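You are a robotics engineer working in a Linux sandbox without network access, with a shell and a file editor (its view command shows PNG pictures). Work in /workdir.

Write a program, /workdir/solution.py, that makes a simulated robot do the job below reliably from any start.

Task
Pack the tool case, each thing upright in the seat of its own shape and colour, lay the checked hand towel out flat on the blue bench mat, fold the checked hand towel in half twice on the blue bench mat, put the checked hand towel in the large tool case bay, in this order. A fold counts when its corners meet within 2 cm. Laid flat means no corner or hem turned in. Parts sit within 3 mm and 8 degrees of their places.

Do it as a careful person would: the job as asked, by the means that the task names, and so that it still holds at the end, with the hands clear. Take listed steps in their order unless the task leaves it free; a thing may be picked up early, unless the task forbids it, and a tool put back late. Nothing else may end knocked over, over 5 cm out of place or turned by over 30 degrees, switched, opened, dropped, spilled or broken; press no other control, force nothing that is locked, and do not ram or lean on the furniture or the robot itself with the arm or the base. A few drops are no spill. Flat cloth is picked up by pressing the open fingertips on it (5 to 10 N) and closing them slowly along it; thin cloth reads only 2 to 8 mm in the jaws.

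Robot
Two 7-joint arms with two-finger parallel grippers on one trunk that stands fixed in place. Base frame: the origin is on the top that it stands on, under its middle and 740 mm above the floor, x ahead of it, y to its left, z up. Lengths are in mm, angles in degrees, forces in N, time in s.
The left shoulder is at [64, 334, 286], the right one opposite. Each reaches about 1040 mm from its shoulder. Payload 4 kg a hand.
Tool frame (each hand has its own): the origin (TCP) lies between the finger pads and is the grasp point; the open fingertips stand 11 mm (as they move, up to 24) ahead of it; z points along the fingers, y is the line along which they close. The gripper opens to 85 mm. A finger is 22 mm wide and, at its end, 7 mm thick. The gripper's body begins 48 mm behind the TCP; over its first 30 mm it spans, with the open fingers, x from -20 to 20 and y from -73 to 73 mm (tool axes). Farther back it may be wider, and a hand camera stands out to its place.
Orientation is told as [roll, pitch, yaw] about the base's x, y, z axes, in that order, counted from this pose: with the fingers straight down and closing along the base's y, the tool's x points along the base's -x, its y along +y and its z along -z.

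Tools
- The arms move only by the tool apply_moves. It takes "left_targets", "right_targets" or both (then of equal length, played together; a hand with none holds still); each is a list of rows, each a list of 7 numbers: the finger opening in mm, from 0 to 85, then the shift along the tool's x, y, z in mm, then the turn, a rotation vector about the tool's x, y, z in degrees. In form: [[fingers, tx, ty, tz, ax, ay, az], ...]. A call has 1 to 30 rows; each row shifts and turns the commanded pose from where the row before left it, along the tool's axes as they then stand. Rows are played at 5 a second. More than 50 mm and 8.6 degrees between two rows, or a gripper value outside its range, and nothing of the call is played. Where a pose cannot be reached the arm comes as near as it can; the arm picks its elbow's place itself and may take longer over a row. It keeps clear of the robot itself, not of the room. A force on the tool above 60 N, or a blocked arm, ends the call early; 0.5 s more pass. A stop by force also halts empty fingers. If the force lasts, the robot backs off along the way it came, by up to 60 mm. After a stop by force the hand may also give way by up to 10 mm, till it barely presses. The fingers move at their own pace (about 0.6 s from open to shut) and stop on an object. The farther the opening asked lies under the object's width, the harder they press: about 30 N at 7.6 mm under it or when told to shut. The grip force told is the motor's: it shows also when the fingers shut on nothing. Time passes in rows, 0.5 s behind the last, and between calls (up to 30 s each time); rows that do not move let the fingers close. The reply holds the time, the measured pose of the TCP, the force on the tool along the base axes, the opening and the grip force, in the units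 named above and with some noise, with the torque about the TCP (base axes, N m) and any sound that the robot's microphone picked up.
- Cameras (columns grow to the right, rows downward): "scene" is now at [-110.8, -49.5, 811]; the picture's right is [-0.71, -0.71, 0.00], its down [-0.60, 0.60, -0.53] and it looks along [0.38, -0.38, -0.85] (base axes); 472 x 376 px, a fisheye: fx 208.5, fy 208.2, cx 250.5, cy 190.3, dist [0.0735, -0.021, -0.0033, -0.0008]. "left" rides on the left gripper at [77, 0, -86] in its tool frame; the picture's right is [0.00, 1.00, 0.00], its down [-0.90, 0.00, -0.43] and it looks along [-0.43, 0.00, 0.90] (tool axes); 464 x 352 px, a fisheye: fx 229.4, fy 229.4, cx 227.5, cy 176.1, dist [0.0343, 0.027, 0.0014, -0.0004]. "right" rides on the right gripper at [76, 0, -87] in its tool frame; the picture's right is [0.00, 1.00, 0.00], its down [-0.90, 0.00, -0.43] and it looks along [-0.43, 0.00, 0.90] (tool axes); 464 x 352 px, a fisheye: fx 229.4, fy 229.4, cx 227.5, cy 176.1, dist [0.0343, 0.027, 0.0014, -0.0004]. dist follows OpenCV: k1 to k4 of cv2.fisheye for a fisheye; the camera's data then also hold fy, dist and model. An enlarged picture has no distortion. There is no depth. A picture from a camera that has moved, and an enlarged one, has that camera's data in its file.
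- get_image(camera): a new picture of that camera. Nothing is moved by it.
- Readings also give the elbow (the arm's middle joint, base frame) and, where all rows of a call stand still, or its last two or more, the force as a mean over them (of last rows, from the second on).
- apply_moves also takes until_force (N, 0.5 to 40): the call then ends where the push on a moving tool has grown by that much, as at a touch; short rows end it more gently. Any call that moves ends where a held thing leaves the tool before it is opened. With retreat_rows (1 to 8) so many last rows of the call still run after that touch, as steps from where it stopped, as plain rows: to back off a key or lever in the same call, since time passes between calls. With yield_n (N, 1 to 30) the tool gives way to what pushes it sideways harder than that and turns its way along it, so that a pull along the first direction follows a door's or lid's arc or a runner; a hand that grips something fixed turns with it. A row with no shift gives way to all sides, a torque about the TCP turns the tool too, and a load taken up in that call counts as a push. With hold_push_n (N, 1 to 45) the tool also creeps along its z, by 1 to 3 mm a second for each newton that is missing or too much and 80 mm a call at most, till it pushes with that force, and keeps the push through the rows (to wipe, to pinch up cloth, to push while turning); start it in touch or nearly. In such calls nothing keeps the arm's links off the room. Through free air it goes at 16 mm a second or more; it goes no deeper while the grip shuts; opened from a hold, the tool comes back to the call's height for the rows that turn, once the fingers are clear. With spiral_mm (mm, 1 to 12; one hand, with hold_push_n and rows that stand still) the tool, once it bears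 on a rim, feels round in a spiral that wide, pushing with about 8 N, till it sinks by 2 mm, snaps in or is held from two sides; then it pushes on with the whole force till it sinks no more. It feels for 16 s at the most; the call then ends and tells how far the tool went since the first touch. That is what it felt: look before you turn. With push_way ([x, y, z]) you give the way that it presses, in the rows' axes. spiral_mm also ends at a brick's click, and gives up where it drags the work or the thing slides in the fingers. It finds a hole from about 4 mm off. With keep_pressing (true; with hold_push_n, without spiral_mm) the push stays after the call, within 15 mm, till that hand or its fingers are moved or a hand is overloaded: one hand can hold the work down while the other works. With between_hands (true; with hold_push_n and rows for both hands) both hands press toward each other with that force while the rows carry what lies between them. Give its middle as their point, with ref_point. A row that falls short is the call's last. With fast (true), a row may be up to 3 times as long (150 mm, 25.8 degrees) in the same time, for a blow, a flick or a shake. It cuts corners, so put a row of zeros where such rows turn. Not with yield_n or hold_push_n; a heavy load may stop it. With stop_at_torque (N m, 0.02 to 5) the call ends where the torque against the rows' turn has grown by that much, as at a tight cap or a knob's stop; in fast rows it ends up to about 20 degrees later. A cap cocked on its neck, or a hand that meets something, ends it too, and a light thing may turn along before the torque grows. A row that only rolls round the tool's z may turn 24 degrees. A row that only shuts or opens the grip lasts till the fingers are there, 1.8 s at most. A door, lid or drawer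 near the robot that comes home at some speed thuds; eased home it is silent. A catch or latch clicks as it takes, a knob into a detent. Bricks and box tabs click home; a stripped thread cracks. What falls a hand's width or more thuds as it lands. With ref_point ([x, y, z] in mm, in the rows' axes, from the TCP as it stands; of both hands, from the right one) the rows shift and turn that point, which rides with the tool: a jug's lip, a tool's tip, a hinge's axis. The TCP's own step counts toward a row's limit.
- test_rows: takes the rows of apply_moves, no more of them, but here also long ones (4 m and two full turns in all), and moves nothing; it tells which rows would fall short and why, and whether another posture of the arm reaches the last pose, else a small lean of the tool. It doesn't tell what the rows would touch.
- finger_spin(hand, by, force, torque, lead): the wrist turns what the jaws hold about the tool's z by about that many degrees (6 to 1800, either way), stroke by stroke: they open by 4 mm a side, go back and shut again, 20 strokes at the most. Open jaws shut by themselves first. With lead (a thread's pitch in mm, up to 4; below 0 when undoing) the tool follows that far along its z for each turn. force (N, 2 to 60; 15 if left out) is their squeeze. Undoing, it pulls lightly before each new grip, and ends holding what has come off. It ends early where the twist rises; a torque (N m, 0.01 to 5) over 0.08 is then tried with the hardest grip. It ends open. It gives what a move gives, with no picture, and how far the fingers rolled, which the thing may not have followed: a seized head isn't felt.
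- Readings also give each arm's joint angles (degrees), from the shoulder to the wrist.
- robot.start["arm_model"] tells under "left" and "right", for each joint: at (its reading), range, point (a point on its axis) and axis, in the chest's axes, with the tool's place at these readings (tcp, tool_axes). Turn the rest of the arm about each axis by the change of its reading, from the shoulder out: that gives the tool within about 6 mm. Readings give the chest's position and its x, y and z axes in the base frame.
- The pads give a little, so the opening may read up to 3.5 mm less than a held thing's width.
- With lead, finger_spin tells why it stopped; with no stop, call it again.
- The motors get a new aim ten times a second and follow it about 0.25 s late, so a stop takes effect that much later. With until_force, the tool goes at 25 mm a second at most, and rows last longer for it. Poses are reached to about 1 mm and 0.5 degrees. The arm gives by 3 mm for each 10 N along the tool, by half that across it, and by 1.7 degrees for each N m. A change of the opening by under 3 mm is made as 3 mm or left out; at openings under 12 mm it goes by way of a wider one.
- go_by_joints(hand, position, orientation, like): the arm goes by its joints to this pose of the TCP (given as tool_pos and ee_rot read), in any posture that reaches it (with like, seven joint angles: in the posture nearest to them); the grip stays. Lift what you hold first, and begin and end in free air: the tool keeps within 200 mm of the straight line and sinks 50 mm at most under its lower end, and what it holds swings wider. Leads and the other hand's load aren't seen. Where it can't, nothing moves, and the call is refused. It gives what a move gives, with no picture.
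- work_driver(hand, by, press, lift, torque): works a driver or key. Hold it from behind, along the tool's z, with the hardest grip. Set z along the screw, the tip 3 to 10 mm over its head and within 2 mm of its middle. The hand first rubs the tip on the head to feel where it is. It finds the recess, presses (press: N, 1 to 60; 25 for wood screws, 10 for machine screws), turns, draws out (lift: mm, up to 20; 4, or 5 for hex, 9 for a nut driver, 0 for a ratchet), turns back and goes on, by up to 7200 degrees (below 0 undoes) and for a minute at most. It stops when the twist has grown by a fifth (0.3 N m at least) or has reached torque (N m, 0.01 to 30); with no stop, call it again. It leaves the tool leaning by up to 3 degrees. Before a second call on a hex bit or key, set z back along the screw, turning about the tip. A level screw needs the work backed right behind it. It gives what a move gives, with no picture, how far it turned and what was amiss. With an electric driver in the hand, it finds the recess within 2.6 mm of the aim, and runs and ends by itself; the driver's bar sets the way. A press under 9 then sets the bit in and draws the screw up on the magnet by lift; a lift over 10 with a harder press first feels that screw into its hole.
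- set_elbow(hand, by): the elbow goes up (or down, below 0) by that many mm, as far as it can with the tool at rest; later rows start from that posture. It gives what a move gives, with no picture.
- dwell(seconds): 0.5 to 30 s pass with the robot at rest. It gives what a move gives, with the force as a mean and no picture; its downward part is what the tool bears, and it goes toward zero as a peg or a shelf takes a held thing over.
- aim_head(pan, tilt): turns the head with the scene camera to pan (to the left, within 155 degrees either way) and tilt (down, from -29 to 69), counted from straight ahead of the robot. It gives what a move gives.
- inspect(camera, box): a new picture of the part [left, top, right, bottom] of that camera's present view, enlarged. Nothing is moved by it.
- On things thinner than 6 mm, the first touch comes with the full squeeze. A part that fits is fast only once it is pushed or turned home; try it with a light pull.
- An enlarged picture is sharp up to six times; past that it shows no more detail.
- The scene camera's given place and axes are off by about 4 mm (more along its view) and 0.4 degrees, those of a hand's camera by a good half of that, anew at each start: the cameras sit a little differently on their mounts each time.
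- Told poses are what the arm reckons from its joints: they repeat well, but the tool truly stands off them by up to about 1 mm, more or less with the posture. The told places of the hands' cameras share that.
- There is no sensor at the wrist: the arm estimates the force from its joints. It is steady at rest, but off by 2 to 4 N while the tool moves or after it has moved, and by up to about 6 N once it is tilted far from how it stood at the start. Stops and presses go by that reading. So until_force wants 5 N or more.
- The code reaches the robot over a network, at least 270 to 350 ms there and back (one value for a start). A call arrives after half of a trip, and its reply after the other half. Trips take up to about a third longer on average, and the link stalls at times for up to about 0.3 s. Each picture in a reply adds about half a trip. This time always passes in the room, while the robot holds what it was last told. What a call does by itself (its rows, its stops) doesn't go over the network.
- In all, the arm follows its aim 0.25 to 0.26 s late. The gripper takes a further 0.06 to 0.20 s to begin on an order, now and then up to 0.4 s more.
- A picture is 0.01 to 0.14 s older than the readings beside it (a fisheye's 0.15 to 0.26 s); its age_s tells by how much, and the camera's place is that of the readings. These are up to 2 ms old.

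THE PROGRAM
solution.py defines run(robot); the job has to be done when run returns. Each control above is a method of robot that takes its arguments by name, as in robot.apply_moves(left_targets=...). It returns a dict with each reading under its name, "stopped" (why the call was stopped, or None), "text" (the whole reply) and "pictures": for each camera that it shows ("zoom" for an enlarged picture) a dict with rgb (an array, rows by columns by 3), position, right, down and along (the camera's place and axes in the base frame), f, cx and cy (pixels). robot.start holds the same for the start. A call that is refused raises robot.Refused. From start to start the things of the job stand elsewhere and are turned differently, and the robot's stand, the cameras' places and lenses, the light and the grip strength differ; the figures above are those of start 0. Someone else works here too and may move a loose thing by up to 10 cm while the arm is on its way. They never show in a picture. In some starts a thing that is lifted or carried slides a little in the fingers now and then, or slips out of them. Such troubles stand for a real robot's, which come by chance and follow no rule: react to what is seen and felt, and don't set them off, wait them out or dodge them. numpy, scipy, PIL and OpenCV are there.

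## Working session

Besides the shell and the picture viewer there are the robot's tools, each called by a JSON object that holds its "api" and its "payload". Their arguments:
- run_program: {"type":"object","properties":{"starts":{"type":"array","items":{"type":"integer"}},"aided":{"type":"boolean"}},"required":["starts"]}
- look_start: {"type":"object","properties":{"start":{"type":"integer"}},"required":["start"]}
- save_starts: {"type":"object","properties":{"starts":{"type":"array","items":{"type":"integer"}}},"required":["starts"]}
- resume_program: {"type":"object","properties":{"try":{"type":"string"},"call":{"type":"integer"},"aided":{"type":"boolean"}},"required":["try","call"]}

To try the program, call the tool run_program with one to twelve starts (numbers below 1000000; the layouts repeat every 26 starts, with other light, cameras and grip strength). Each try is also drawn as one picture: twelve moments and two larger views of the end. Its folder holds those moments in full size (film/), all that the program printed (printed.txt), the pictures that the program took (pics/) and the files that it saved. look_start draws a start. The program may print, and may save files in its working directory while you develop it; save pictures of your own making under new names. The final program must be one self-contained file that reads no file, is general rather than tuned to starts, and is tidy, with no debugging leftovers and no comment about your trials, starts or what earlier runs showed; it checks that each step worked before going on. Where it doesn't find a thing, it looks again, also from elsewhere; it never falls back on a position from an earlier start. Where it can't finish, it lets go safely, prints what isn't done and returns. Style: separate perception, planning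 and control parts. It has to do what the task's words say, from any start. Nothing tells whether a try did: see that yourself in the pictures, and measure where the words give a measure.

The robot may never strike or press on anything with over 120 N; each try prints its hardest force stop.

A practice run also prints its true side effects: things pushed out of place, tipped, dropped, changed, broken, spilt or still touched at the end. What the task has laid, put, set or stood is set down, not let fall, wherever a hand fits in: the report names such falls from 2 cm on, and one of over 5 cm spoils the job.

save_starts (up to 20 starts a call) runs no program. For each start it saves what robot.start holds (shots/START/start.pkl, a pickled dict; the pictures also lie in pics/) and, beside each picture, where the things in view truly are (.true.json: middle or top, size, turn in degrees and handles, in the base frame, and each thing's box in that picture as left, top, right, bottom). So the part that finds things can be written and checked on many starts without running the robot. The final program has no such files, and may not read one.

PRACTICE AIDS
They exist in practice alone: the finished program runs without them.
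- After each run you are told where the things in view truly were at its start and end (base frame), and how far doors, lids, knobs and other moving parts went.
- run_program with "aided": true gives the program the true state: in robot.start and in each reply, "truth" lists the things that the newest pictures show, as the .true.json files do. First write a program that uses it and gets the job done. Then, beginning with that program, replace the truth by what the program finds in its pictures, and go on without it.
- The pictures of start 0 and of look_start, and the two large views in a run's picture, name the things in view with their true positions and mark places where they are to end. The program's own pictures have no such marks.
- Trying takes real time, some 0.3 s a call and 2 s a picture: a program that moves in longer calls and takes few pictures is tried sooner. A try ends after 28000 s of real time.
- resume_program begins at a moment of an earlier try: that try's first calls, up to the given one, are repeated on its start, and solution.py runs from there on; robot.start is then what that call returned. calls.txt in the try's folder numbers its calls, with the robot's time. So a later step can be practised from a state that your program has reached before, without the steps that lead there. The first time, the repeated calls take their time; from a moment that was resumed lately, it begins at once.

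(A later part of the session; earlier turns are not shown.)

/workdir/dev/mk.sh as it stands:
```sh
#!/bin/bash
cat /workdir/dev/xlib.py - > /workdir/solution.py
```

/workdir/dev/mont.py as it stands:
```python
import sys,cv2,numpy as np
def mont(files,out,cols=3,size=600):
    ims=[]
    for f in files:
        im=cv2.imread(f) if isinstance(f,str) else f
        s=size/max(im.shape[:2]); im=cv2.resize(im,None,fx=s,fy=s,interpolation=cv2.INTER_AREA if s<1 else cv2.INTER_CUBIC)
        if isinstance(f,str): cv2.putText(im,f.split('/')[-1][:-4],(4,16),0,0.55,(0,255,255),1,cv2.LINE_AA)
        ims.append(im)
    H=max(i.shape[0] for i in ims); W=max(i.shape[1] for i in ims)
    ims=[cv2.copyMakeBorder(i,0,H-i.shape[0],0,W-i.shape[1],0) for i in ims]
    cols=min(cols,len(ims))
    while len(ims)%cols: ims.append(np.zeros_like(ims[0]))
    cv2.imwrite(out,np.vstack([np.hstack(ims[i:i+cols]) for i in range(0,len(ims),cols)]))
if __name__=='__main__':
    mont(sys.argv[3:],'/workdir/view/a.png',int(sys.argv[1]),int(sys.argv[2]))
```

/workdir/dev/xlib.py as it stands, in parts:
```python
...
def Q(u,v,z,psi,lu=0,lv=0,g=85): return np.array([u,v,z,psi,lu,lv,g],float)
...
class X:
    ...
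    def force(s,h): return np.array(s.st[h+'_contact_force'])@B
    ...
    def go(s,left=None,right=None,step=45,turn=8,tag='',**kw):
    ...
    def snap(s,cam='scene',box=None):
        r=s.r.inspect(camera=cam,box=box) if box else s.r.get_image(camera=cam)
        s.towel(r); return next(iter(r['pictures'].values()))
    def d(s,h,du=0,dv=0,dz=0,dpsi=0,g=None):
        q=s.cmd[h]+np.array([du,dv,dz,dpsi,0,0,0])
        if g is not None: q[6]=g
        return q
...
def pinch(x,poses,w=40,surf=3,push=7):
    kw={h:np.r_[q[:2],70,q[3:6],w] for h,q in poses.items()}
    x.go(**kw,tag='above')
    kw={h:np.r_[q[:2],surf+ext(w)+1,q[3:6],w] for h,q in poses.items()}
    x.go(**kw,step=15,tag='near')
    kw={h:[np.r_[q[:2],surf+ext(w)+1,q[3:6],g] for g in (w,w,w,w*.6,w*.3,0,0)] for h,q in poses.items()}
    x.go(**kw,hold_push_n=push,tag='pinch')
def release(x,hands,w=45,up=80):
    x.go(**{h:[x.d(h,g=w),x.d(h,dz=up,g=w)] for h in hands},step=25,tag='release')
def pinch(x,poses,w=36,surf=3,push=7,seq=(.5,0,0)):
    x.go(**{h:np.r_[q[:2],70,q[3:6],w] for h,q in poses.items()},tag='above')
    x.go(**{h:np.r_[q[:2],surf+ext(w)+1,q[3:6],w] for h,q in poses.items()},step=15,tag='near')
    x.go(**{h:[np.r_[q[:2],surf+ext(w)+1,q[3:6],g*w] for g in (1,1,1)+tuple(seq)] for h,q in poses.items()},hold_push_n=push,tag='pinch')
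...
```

{"api": "run_program", "payload": {"starts": [2,4,5,6,13,21], "aided": true}}

```text
start 2: the program ran to its end; ended at 31 s after 23 calls; force stops 0; side effects: none; picture: runs/014_start2/film.png
truly, at the start (base frame, mm): solder reel middle [227.0, -470.0, 15.0], turned -146.0 degrees; signal finder middle [272.0, -550.0, 17.0], turned 72.0 degrees; flux tin middle [182.0, -400.0, 11.0], turned -103.0 degrees; aerial splitter middle [335.0, -629.0, 14.0], turned -76.0 degrees; fuse carton middle [445.0, -650.0, 12.0], turned -127.0 degrees; tape roll middle [431.0, -732.0, 10.0], turned -99.0 degrees; meter battery middle [526.0, -777.0, 9.0], turned -133.0 degrees; power adaptor middle [566.0, -833.0, 23.0], turned -47.0 degrees; checked hand towel middle [669.0, -272.0, 19.0], its own corners [[649.0, -323.0, 1.0], [561.0, -227.0, 2.0], [594.0, -211.0, 1.0], [771.0, -286.0, 1.0]], 21% lying open; blue bench mat top [332.0, -269.0, 3.0], turned -45.0 degrees; large tool case bay top [552.0, -530.0, 5.0], turned -45.0 degrees
truly, at the end (base frame, mm): solder reel middle [227.0, -470.0, 15.0], turned -146.0 degrees; signal finder middle [272.0, -550.0, 17.0], turned 72.0 degrees; flux tin middle [182.0, -400.0, 11.0], turned -103.0 degrees; aerial splitter middle [335.0, -629.0, 14.0], turned -76.0 degrees; fuse carton middle [445.0, -650.0, 12.0], turned -127.0 degrees; tape roll middle [431.0, -732.0, 10.0], turned -99.0 degrees; meter battery middle [526.0, -777.0, 9.0], turned -133.0 degrees; power adaptor middle [566.0, -833.0, 23.0], turned -47.0 degrees; checked hand towel middle [669.0, -272.0, 19.0], its own corners [[649.0, -323.0, 1.0], [561.0, -227.0, 2.0], [594.0, -211.0, 1.0], [771.0, -286.0, 1.0]], 21%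 lying open; blue bench mat top [332.0, -269.0, 3.0], turned -45.0 degrees; large tool case bay top [552.0, -530.0, 5.0], turned -45.0 degrees; tool case middle [605.0, -583.0, 18.0], turned -45.0 degrees
24.0635027885437

start 4: the program crashed; ended at 20 s after 13 calls; force stops 0; side effects: none; picture: runs/014_start4/film.png
truly, at the start (base frame, mm): solder reel middle [238.0, -555.0, 15.0], turned 25.0 degrees; signal finder middle [226.0, -458.0, 17.0], turned 139.0 degrees; flux tin middle [379.0, -594.0, 11.0], turned 162.0 degrees; aerial splitter middle [161.0, -483.0, 14.0], turned 138.0 degrees; fuse carton middle [413.0, -667.0, 12.0], turned 30.0 degrees; tape roll middle [446.0, -738.0, 10.0], turned -50.0 degrees; meter battery middle [519.0, -757.0, 9.0], turned 53.0 degrees; power adaptor middle [572.0, -847.0, 23.0], turned 123.0 degrees; checked hand towel middle [736.0, -211.0, 25.0], its own corners [[736.0, -271.0, 1.0], [607.0, -192.0, 2.0], [699.0, -164.0, 23.0], [861.0, -225.0, 52.0]], 21% lying open; blue bench mat top [332.0, -269.0, 3.0], turned -45.0 degrees; large tool case bay top [552.0, -530.0, 5.0], turned -45.0 degrees
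truly, at the end (base frame, mm): solder reel middle [238.0, -555.0, 15.0], turned 25.0 degrees; signal finder middle [226.0, -458.0, 17.0], turned 139.0 degrees; flux tin middle [379.0, -594.0, 11.0], turned 162.0 degrees; aerial splitter middle [161.0, -483.0, 14.0], turned 138.0 degrees; fuse carton middle [413.0, -667.0, 12.0], turned 30.0 degrees; tape roll middle [446.0, -738.0, 10.0], turned -50.0 degrees; meter battery middle [519.0, -757.0, 9.0], turned 53.0 degrees; power adaptor middle [572.0, -847.0, 23.0], turned 123.0 degrees; checked hand towel middle [736.0, -211.0, 25.0], its own corners [[736.0, -271.0, 1.0], [607.0, -192.0, 2.0], [699.0, -164.0, 23.0], [861.0, -225.0, 52.0]], 21% lying open; blue bench mat top [332.0, -269.0, 3.0], turned -45.0 degrees; large tool case bay top [552.0, -530.0, 5.0], turned -45.0 degrees; tool case middle [605.0, -583.0, 18.0], turned -45.0 degrees; phone charger middle [-35.0, -191.0, 24.0], turned -30.0 degrees
Traceback (most recent call last):
  File "solution.py", line 114, in run
    for n,t in truth.items():
               ~~~~~~~~~~~^^
RuntimeError: dictionary changed size during iteration

start 5: the program crashed; ended at 22 s after 13 calls; force stops 0; side effects: none; picture: runs/014_start5/film.png
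truly, at the start (base frame, mm): solder reel middle [184.0, -495.0, 15.0], turned 69.0 degrees; signal finder middle [256.0, -540.0, 17.0], turned 43.0 degrees; flux tin middle [287.0, -605.0, 11.0], turned -20.0 degrees; aerial splitter middle [351.0, -658.0, 14.0], turned 45.0 degrees; fuse carton middle [383.0, -687.0, 12.0], turned 138.0 degrees; tape roll middle [455.0, -695.0, 10.0], turned -132.0 degrees; meter battery middle [491.0, -750.0, 9.0], turned 70.0 degrees; power adaptor middle [558.0, -808.0, 23.0], turned 44.0 degrees; checked hand towel middle [696.0, -190.0, 22.0], its own corners [[689.0, -255.0, 1.0], [564.0, -183.0, 2.0], [660.0, -127.0, 1.0], [811.0, -204.0, 1.0]], 27% lying open; blue bench mat top [332.0, -269.0, 3.0], turned -45.0 degrees; large tool case bay top [552.0, -530.0, 5.0], turned -45.0 degrees
truly, at the end (base frame, mm): solder reel middle [184.0, -495.0, 15.0], turned 69.0 degrees; signal finder middle [256.0, -540.0, 17.0], turned 43.0 degrees; flux tin middle [287.0, -605.0, 11.0], turned -20.0 degrees; aerial splitter middle [351.0, -658.0, 14.0], turned 45.0 degrees; fuse carton middle [383.0, -687.0, 12.0], turned 138.0 degrees; tape roll middle [455.0, -695.0, 10.0], turned -132.0 degrees; meter battery middle [491.0, -750.0, 9.0], turned 70.0 degrees; power adaptor middle [558.0, -808.0, 23.0], turned 44.0 degrees; checked hand towel middle [696.0, -190.0, 22.0], its own corners [[689.0, -255.0, 1.0], [564.0, -183.0, 2.0], [660.0, -127.0, 1.0], [811.0, -204.0, 1.0]], 27% lying open; blue bench mat top [332.0, -269.0, 3.0], turned -45.0 degrees; large tool case bay top [552.0, -530.0, 5.0], turned -45.0 degrees; tool case middle [605.0, -583.0, 18.0], turned -45.0 degrees; phone charger middle [-35.0, -191.0, 24.0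], turned -30.0 degrees
Traceback (most recent call last):
  File "solution.py", line 114, in run
    for n,t in truth.items():
               ~~~~~~~~~~~^^
RuntimeError: dictionary changed size during iteration

start 6: the program ran to its end; ended at 32 s after 23 calls; force stops 0; side effects: none; picture: runs/014_start6/film.png
truly, at the start (base frame, mm): solder reel middle [230.0, -521.0, 15.0], turned -146.0 degrees; signal finder middle [157.0, -435.0, 17.0], turned 116.0 degrees; flux tin middle [323.0, -541.0, 11.0], turned -148.0 degrees; aerial splitter middle [346.0, -647.0, 14.0], turned -172.0 degrees; fuse carton middle [433.0, -668.0, 12.0], turned -70.0 degrees; tape roll middle [268.0, -584.0, 10.0], turned 142.0 degrees; meter battery middle [470.0, -744.0, 9.0], turned 11.0 degrees; power adaptor middle [559.0, -823.0, 23.0], turned -30.0 degrees; checked hand towel middle [657.0, -214.0, 22.0], its own corners [[667.0, -289.0, 1.0], [530.0, -219.0, 2.0], [620.0, -153.0, 10.0], [711.0, -300.0, 17.0]], 25% lying open; blue bench mat top [332.0, -269.0, 3.0], turned -45.0 degrees; large tool case bay top [552.0, -530.0, 5.0], turned -45.0 degrees; tool case middle [605.0, -583.0, 18.0], turned -45.0 degrees
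truly, at the end (base frame, mm): solder reel middle [230.0, -521.0, 15.0], turned -146.0 degrees; signal finder middle [157.0, -435.0, 17.0], turned 116.0 degrees; flux tin middle [323.0, -541.0, 11.0], turned -148.0 degrees; aerial splitter middle [346.0, -647.0, 14.0], turned -172.0 degrees; fuse carton middle [433.0, -668.0, 12.0], turned -70.0 degrees; tape roll middle [268.0, -584.0, 10.0], turned 142.0 degrees; meter battery middle [470.0, -744.0, 9.0], turned 11.0 degrees; power adaptor middle [559.0, -823.0, 23.0], turned -30.0 degrees; checked hand towel middle [657.0, -214.0, 22.0], its own corners [[667.0, -289.0, 1.0], [530.0, -219.0, 2.0], [620.0, -153.0, 10.0], [711.0, -300.0, 17.0]], 25% lying open; blue bench mat top [332.0, -269.0, 3.0], turned -45.0 degrees; large tool case bay top [552.0, -530.0, 5.0], turned -45.0 degrees; tool case middle [605.0, -583.0, 18.0], turned -45.0 degrees
24.75714349746704

start 13: the program ran to its end; ended at 36 s after 25 calls; force stops 0; side effects: none; picture: runs/014_start13/film.png
truly, at the start (base frame, mm): solder reel middle [187.0, -425.0, 15.0], turned 133.0 degrees; signal finder middle [281.0, -545.0, 17.0], turned 20.0 degrees; flux tin middle [477.0, -703.0, 11.0], turned 48.0 degrees; aerial splitter middle [392.0, -608.0, 14.0], turned 131.0 degrees; fuse carton middle [382.0, -689.0, 12.0], turned -40.0 degrees; tape roll middle [430.0, -755.0, 10.0], turned 39.0 degrees; meter battery middle [543.0, -776.0, 9.0], turned 51.0 degrees; power adaptor middle [583.0, -828.0, 23.0], turned 44.0 degrees; checked hand towel middle [683.0, -181.0, 21.0], its own corners [[669.0, -244.0, 1.0], [560.0, -153.0, 2.0], [652.0, -105.0, 7.0], [774.0, -171.0, 1.0]], 24% lying open; blue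 bench mat top [332.0, -269.0, 3.0], turned -45.0 degrees; large tool case bay top [552.0, -530.0, 5.0], turned -45.0 degrees; lamp starter middle [-7.0, -78.0, 17.0], turned -45.0 degrees
truly, at the end (base frame, mm): solder reel middle [187.0, -425.0, 15.0], turned 133.0 degrees; signal finder middle [281.0, -545.0, 17.0], turned 20.0 degrees; flux tin middle [477.0, -703.0, 11.0], turned 48.0 degrees; aerial splitter middle [392.0, -608.0, 14.0], turned 131.0 degrees; fuse carton middle [382.0, -689.0, 12.0], turned -40.0 degrees; tape roll middle [430.0, -755.0, 10.0], turned 39.0 degrees; meter battery middle [543.0, -776.0, 9.0], turned 51.0 degrees; power adaptor middle [583.0, -828.0, 23.0], turned 44.0 degrees; checked hand towel middle [683.0, -181.0, 21.0], its own corners [[669.0, -244.0, 1.0], [560.0, -153.0, 2.0], [652.0, -105.0, 7.0], [774.0, -171.0, 1.0]], 24% lying open; blue bench mat top [332.0, -269.0, 3.0], turned -45.0 degrees; large tool case bay top [552.0, -530.0, 5.0], turned -45.0 degrees; tool case middle [605.0, -583.0, 18.0], turned -45.0 degrees; lamp starter middle [-7.0, -78.0, 17.0], turned -45.0 degrees
27.70957922935486

start 21: the program ran to its end; ended at 26 s after 21 calls; force stops 0; side effects: none; picture: runs/014_start21/film.png
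truly, at the start (base frame, mm): solder reel middle [195.0, -539.0, 15.0], turned 109.0 degrees; signal finder middle [165.0, -433.0, 17.0], turned -172.0 degrees; flux tin middle [310.0, -557.0, 11.0], turned -43.0 degrees; aerial splitter middle [254.0, -506.0, 14.0], turned 16.0 degrees; fuse carton middle [359.0, -654.0, 12.0], turned 69.0 degrees; tape roll middle [480.0, -743.0, 10.0], turned -41.0 degrees; meter battery middle [570.0, -774.0, 9.0], turned 134.0 degrees; power adaptor middle [550.0, -850.0, 23.0], turned -30.0 degrees; checked hand towel middle [712.0, -272.0, 23.0], its own corners [[687.0, -334.0, 2.0], [583.0, -239.0, 2.0], [693.0, -216.0, 24.0], [830.0, -296.0, 1.0]], 22% lying open; blue bench mat top [332.0, -269.0, 3.0], turned -45.0 degrees; large tool case bay top [552.0, -530.0, 5.0], turned -45.0 degrees; tool case middle [605.0, -583.0, 18.0], turned -45.0 degrees
truly, at the end (base frame, mm): signal finder middle [165.0, -433.0, 17.0], turned -172.0 degrees; flux tin middle [310.0, -557.0, 11.0], turned -43.0 degrees; aerial splitter middle [254.0, -506.0, 14.0], turned 16.0 degrees; fuse carton middle [359.0, -654.0, 12.0], turned 69.0 degrees; tape roll middle [480.0, -743.0, 10.0], turned -41.0 degrees; meter battery middle [570.0, -774.0, 9.0], turned 134.0 degrees; power adaptor middle [550.0, -850.0, 23.0], turned -30.0 degrees; checked hand towel middle [712.0, -272.0, 23.0], its own corners [[687.0, -334.0, 2.0], [583.0, -239.0, 2.0], [693.0, -216.0, 24.0], [830.0, -296.0, 1.0]], 22% lying open; blue bench mat top [332.0, -269.0, 3.0], turned -45.0 degrees; large tool case bay top [552.0, -530.0, 5.0], turned -45.0 degrees; tool case middle [605.0, -583.0, 18.0], turned -45.0 degrees
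20.876347064971924
```

```bash
cd /workdir; ls -ld --time-style=full-iso runs/01[4-9]*/{solution.py,printed.txt}
```

```text
-rw-r--r-- 1 agent agent   18 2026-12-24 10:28:52.578530826 +0000 runs/014_start13/printed.txt
-rw-r--r-- 1 agent agent 7003 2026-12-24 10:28:24.104742326 +0000 runs/014_start13/solution.py
-rw-r--r-- 1 agent agent   17 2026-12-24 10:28:47.914531036 +0000 runs/014_start2/printed.txt
-rw-r--r-- 1 agent agent 7003 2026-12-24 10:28:23.061478623 +0000 runs/014_start2/solution.py
-rw-r--r-- 1 agent agent   19 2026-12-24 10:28:44.726531179 +0000 runs/014_start21/printed.txt
-rw-r--r-- 1 agent agent 7003 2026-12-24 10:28:22.986397063 +0000 runs/014_start21/solution.py
-rw-r--r-- 1 agent agent  405 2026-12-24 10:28:40.398531373 +0000 runs/014_start4/printed.txt
-rw-r--r-- 1 agent agent 7003 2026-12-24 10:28:24.216715106 +0000 runs/014_start4/solution.py
-rw-r--r-- 1 agent agent  405 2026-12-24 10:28:44.122531206 +0000 runs/014_start5/printed.txt
-rw-r--r-- 1 agent agent 7003 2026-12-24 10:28:25.079617248 +0000 runs/014_start5/solution.py
-rw-r--r-- 1 agent agent   18 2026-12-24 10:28:50.634530914 +0000 runs/014_start6/printed.txt
-rw-r--r-- 1 agent agent 7003 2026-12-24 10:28:25.159674390 +0000 runs/014_start6/solution.py
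```

```bash
cd /workdir; python3 dev/mont.py 5 380 $(for s in 2 4 6 13; do ls runs/014_start$s/pics/*zoom.png | head -5; done); cp view/a.png view/b.png;  python3 dev/mont.py 6 316 $(for s in 2 6 13 21; do ls runs/014_start$s/pics/*zoom.png | tail -6; done)
```

```text
(no output)
```

View /workdir/view/b.png

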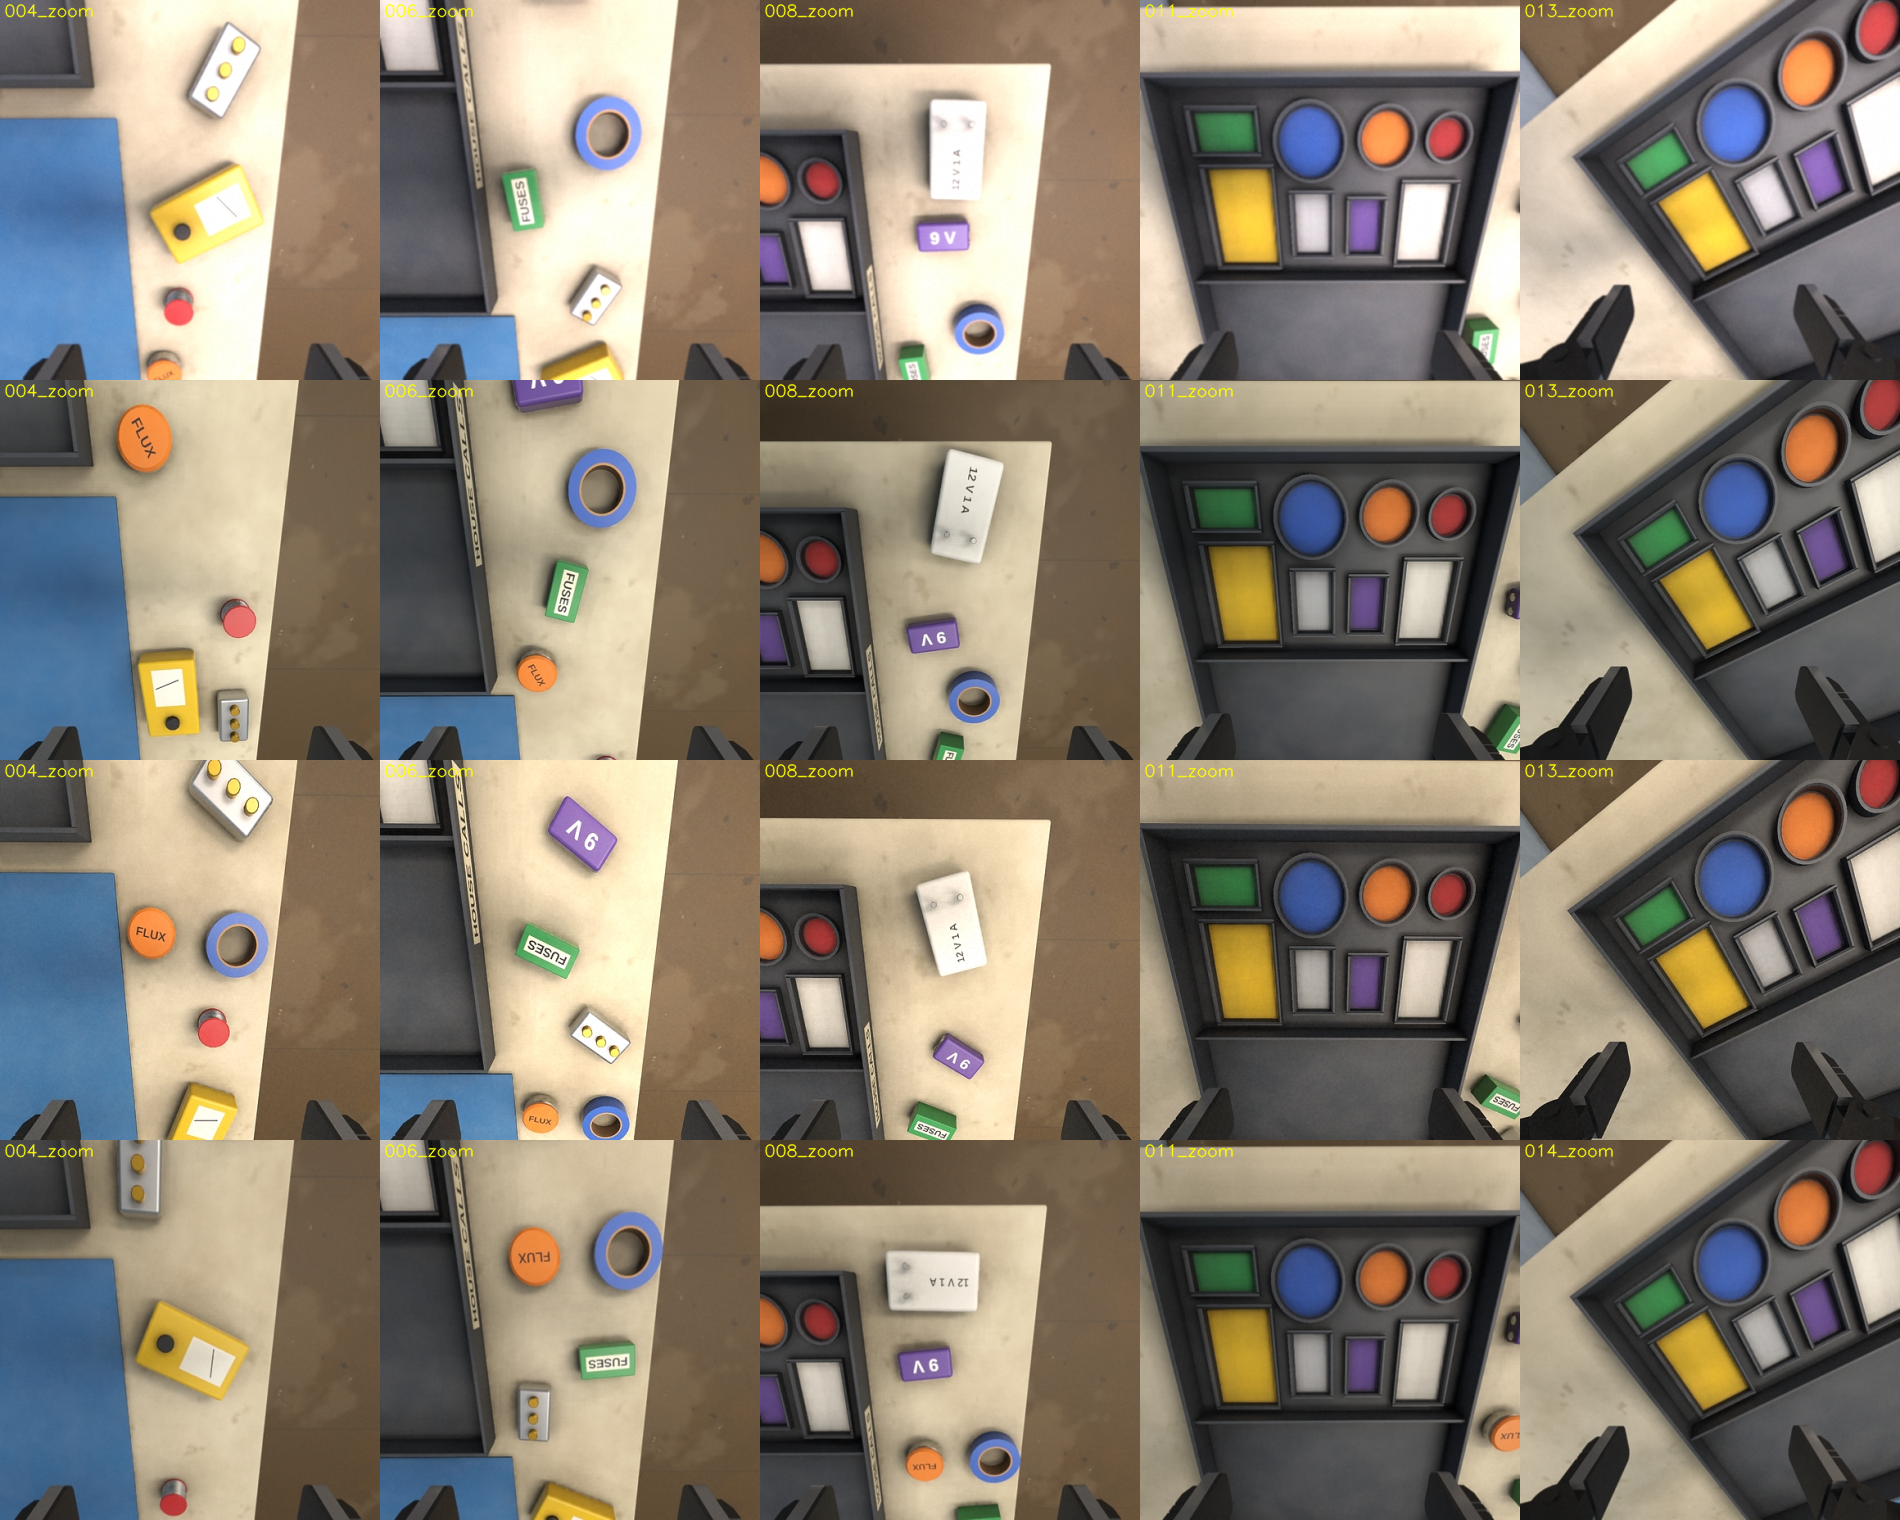

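View /workdir/view/a.png

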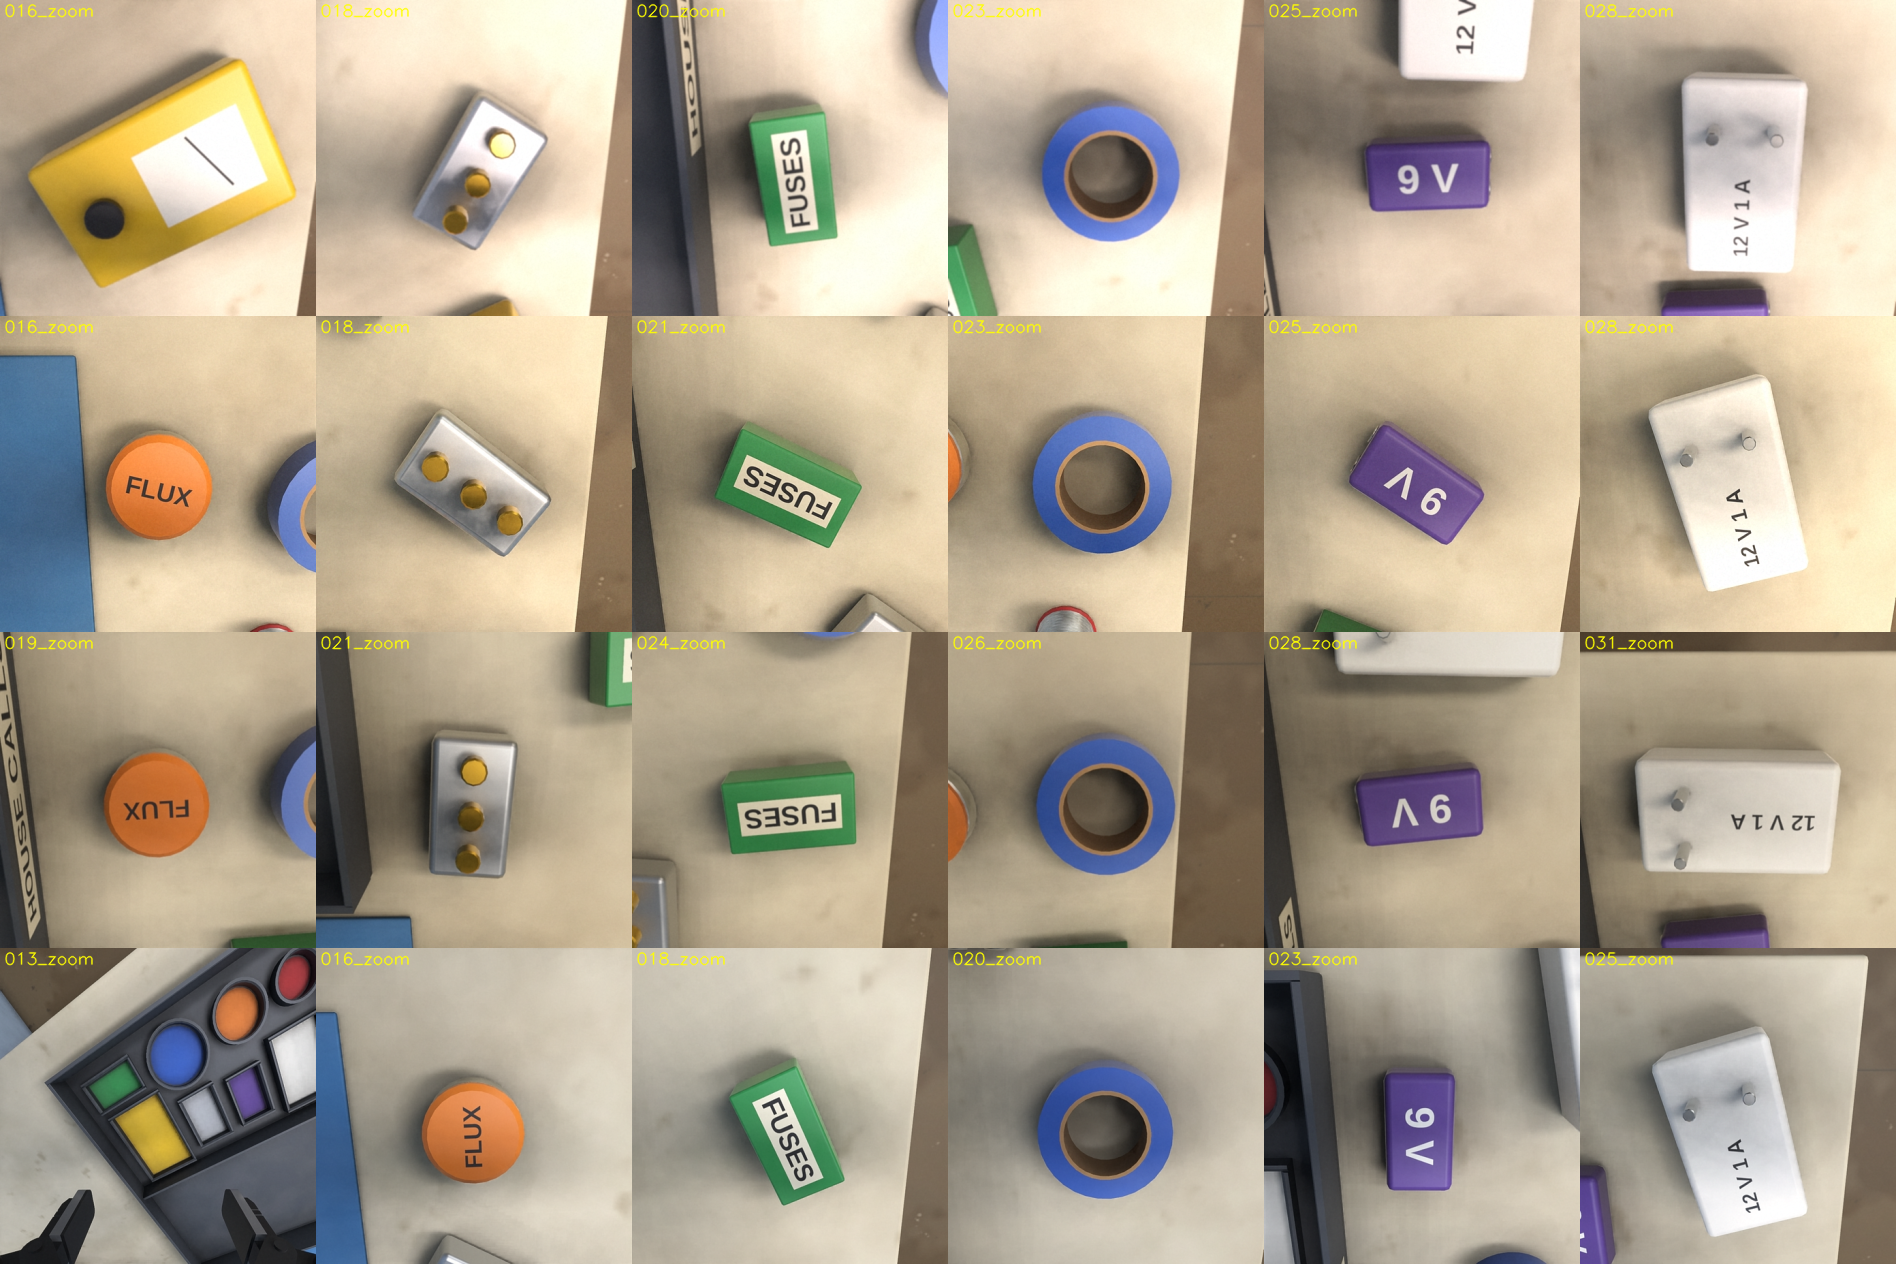

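```bash
cd /workdir; dev/mk.sh <<'E'
def run(robot):
    x=X(robot); x.rep=lambda *a:None
    x.snap('right')
    c=x.tc[2]
    # press the raised corner
    x.go(right=Q(c[0]-12,c[1]-12,70,180,g=10))
    x.go(right=Q(c[0]-12,c[1]-12,26,180,g=10),step=10); print(x.force('right'))
    x.snap('right')
    x.go(right=Q(c[0]-12,c[1]-12,90,180,g=10))
    x.snap('right')
    # side view of pinches on the wall-side hem
    x.go(left=[Q(200,200,150,20,g=85),Q(300,203,40,0,45,0,g=85)])
    for u,w,ins in ((440,36,12),(500,24,6),(560,24,20)):
        v=205-ins
        x.go(left=Q(u-130,200,40,0,45,0,g=85),right=Q(u,v,70,180,g=w))
        pinch(x,{'right':Q(u,v,0,180)},w=w)
        print(w,ins,x.st['right_gripper_width'],x.st['right_gripper_force'])
        x.snap('left',[177,90,277,190])
        x.go(right=x.d('right',dz=30))
        x.snap('left',[177,90,277,190])
        x.go(right=[x.d('right',dz=-30)])
        release(x,['right'],w,60)
        x.snap('left',[177,90,277,190])
E
```

```text
(no output)
```

{"api": "resume_program", "payload": {"try": "011_start0", "call": 72, "aided": true}}

```text
start 0: the program ran to its end; ended at 204 s after 34 calls; force stops 0; side effects: none; picture: runs/015_start0/film.png
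truly, at the start (base frame, mm): solder reel middle [179.0, -442.0, 15.0], turned -141.0 degrees; signal finder middle [254.0, -512.0, 17.0], turned 32.0 degrees; flux tin middle [318.0, -644.0, 11.0], turned -67.0 degrees; aerial splitter middle [394.0, -606.0, 14.0], turned -60.0 degrees; fuse carton middle [450.0, -668.0, 12.0], turned -24.0 degrees; tape roll middle [467.0, -747.0, 10.0], turned -41.0 degrees; meter battery middle [501.0, -810.0, 9.0], turned -27.0 degrees; power adaptor middle [587.0, -825.0, 23.0], turned 40.0 degrees; checked hand towel middle [729.0, -229.0, 20.0], its own corners [[720.0, -305.0, 1.0], [607.0, -207.0, 2.0], [681.0, -145.0, 23.0], [842.0, -226.0, 1.0]], 26% lying open; blue bench mat top [332.0, -269.0, 3.0], turned -45.0 degrees; large tool case bay top [552.0, -530.0, 5.0], turned -45.0 degrees
truly, at the end (base frame, mm): solder reel middle [179.0, -442.0, 15.0], turned -141.0 degrees; signal finder middle [254.0, -512.0, 17.0], turned 32.0 degrees; tape roll middle [467.0, -747.0, 10.0], turned -41.0 degrees; power adaptor middle [587.0, -825.0, 23.0], turned 40.0 degrees; checked hand towel middle [362.0, -229.0, 5.0], its own corners [[126.0, -186.0, 4.0], [331.0, -15.0, 21.0], [597.0, -265.0, 12.0], [410.0, -456.0, 4.0]], 96% lying open; blue bench mat top [332.0, -269.0, 3.0], turned -45.0 degrees; large tool case bay top [555.0, -533.0, 5.0], turned -45.0 degrees; tool case middle [607.0, -587.0, 18.0], turned -45.0 degrees
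   towel [[212, -49, 4], [235, 211, 21], [609, 197, 20], [605, -62, 4]] mid [414.  77.   5.] open 0.98 top 21.0 {}
[-0.56568542  0.98994949  3.6       ]
   towel [[212, -49, 4], [235, 211, 21], [614, 204, 4], [605, -62, 4]] mid [414.  77.   4.] open 0.99 top 21.0 {}
   towel [[212, -49, 4], [235, 211, 21], [612, 202, 15], [605, -62, 4]] mid [414.  77.   5.] open 0.99 top 21.0 {}
36 12 4.5 4.1
   towel [[221, -42, 4], [241, 218, 24], [614, 218, 9], [601, -51, 4]] mid [416.  88.   5.] open 0.95 top 24.0 {}
   towel [[221, -42, 4], [245, 223, 21], [608, 222, 7], [603, -47, 4]] mid [415.  88.   8.] open 0.93 top 46.0 {}
   towel [[220, -42, 4], [245, 223, 21], [608, 221, 13], [603, -47, 4]] mid [415.  88.   5.] open 0.94 top 21.0 {}
24 6 0.0 23.7
   towel [[220, -42, 4], [245, 223, 21], [610, 221, 10], [603, -47, 4]] mid [416.  88.   5.] open 0.94 top 21.0 {}
   towel [[220, -42, 4], [245, 223, 21], [610, 220, 12], [603, -47, 4]] mid [416.  89.   5.] open 0.94 top 21.0 {}
   towel [[221, -42, 4], [245, 223, 21], [611, 225, 14], [607, -40, 4]] mid [416.  91.   5.] open 0.97 top 21.0 {}
24 20 0.0 23.0
   towel [[221, -42, 4], [245, 223, 21], [607, 231, 18], [612, -33, 4]] mid [417.  93.   5.] open 0.95 top 21.0 {}
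   towel [[221, -42, 4], [245, 223, 21], [608, 232, 16], [612, -33, 4]] mid [417.  93.   5.] open 0.95 top 21.0 {}
   towel [[221, -42, 4], [245, 223, 21], [610, 235, 12], [612, -33, 4]] mid [418.  94.   5.] open 0.96 top 21.0 {}
```

```bash
cd /workdir; python3 dev/mont.py 3 480 $(ls runs/015_start0/pics/*.png | tail -n 9)
```

```text
(no output)
```

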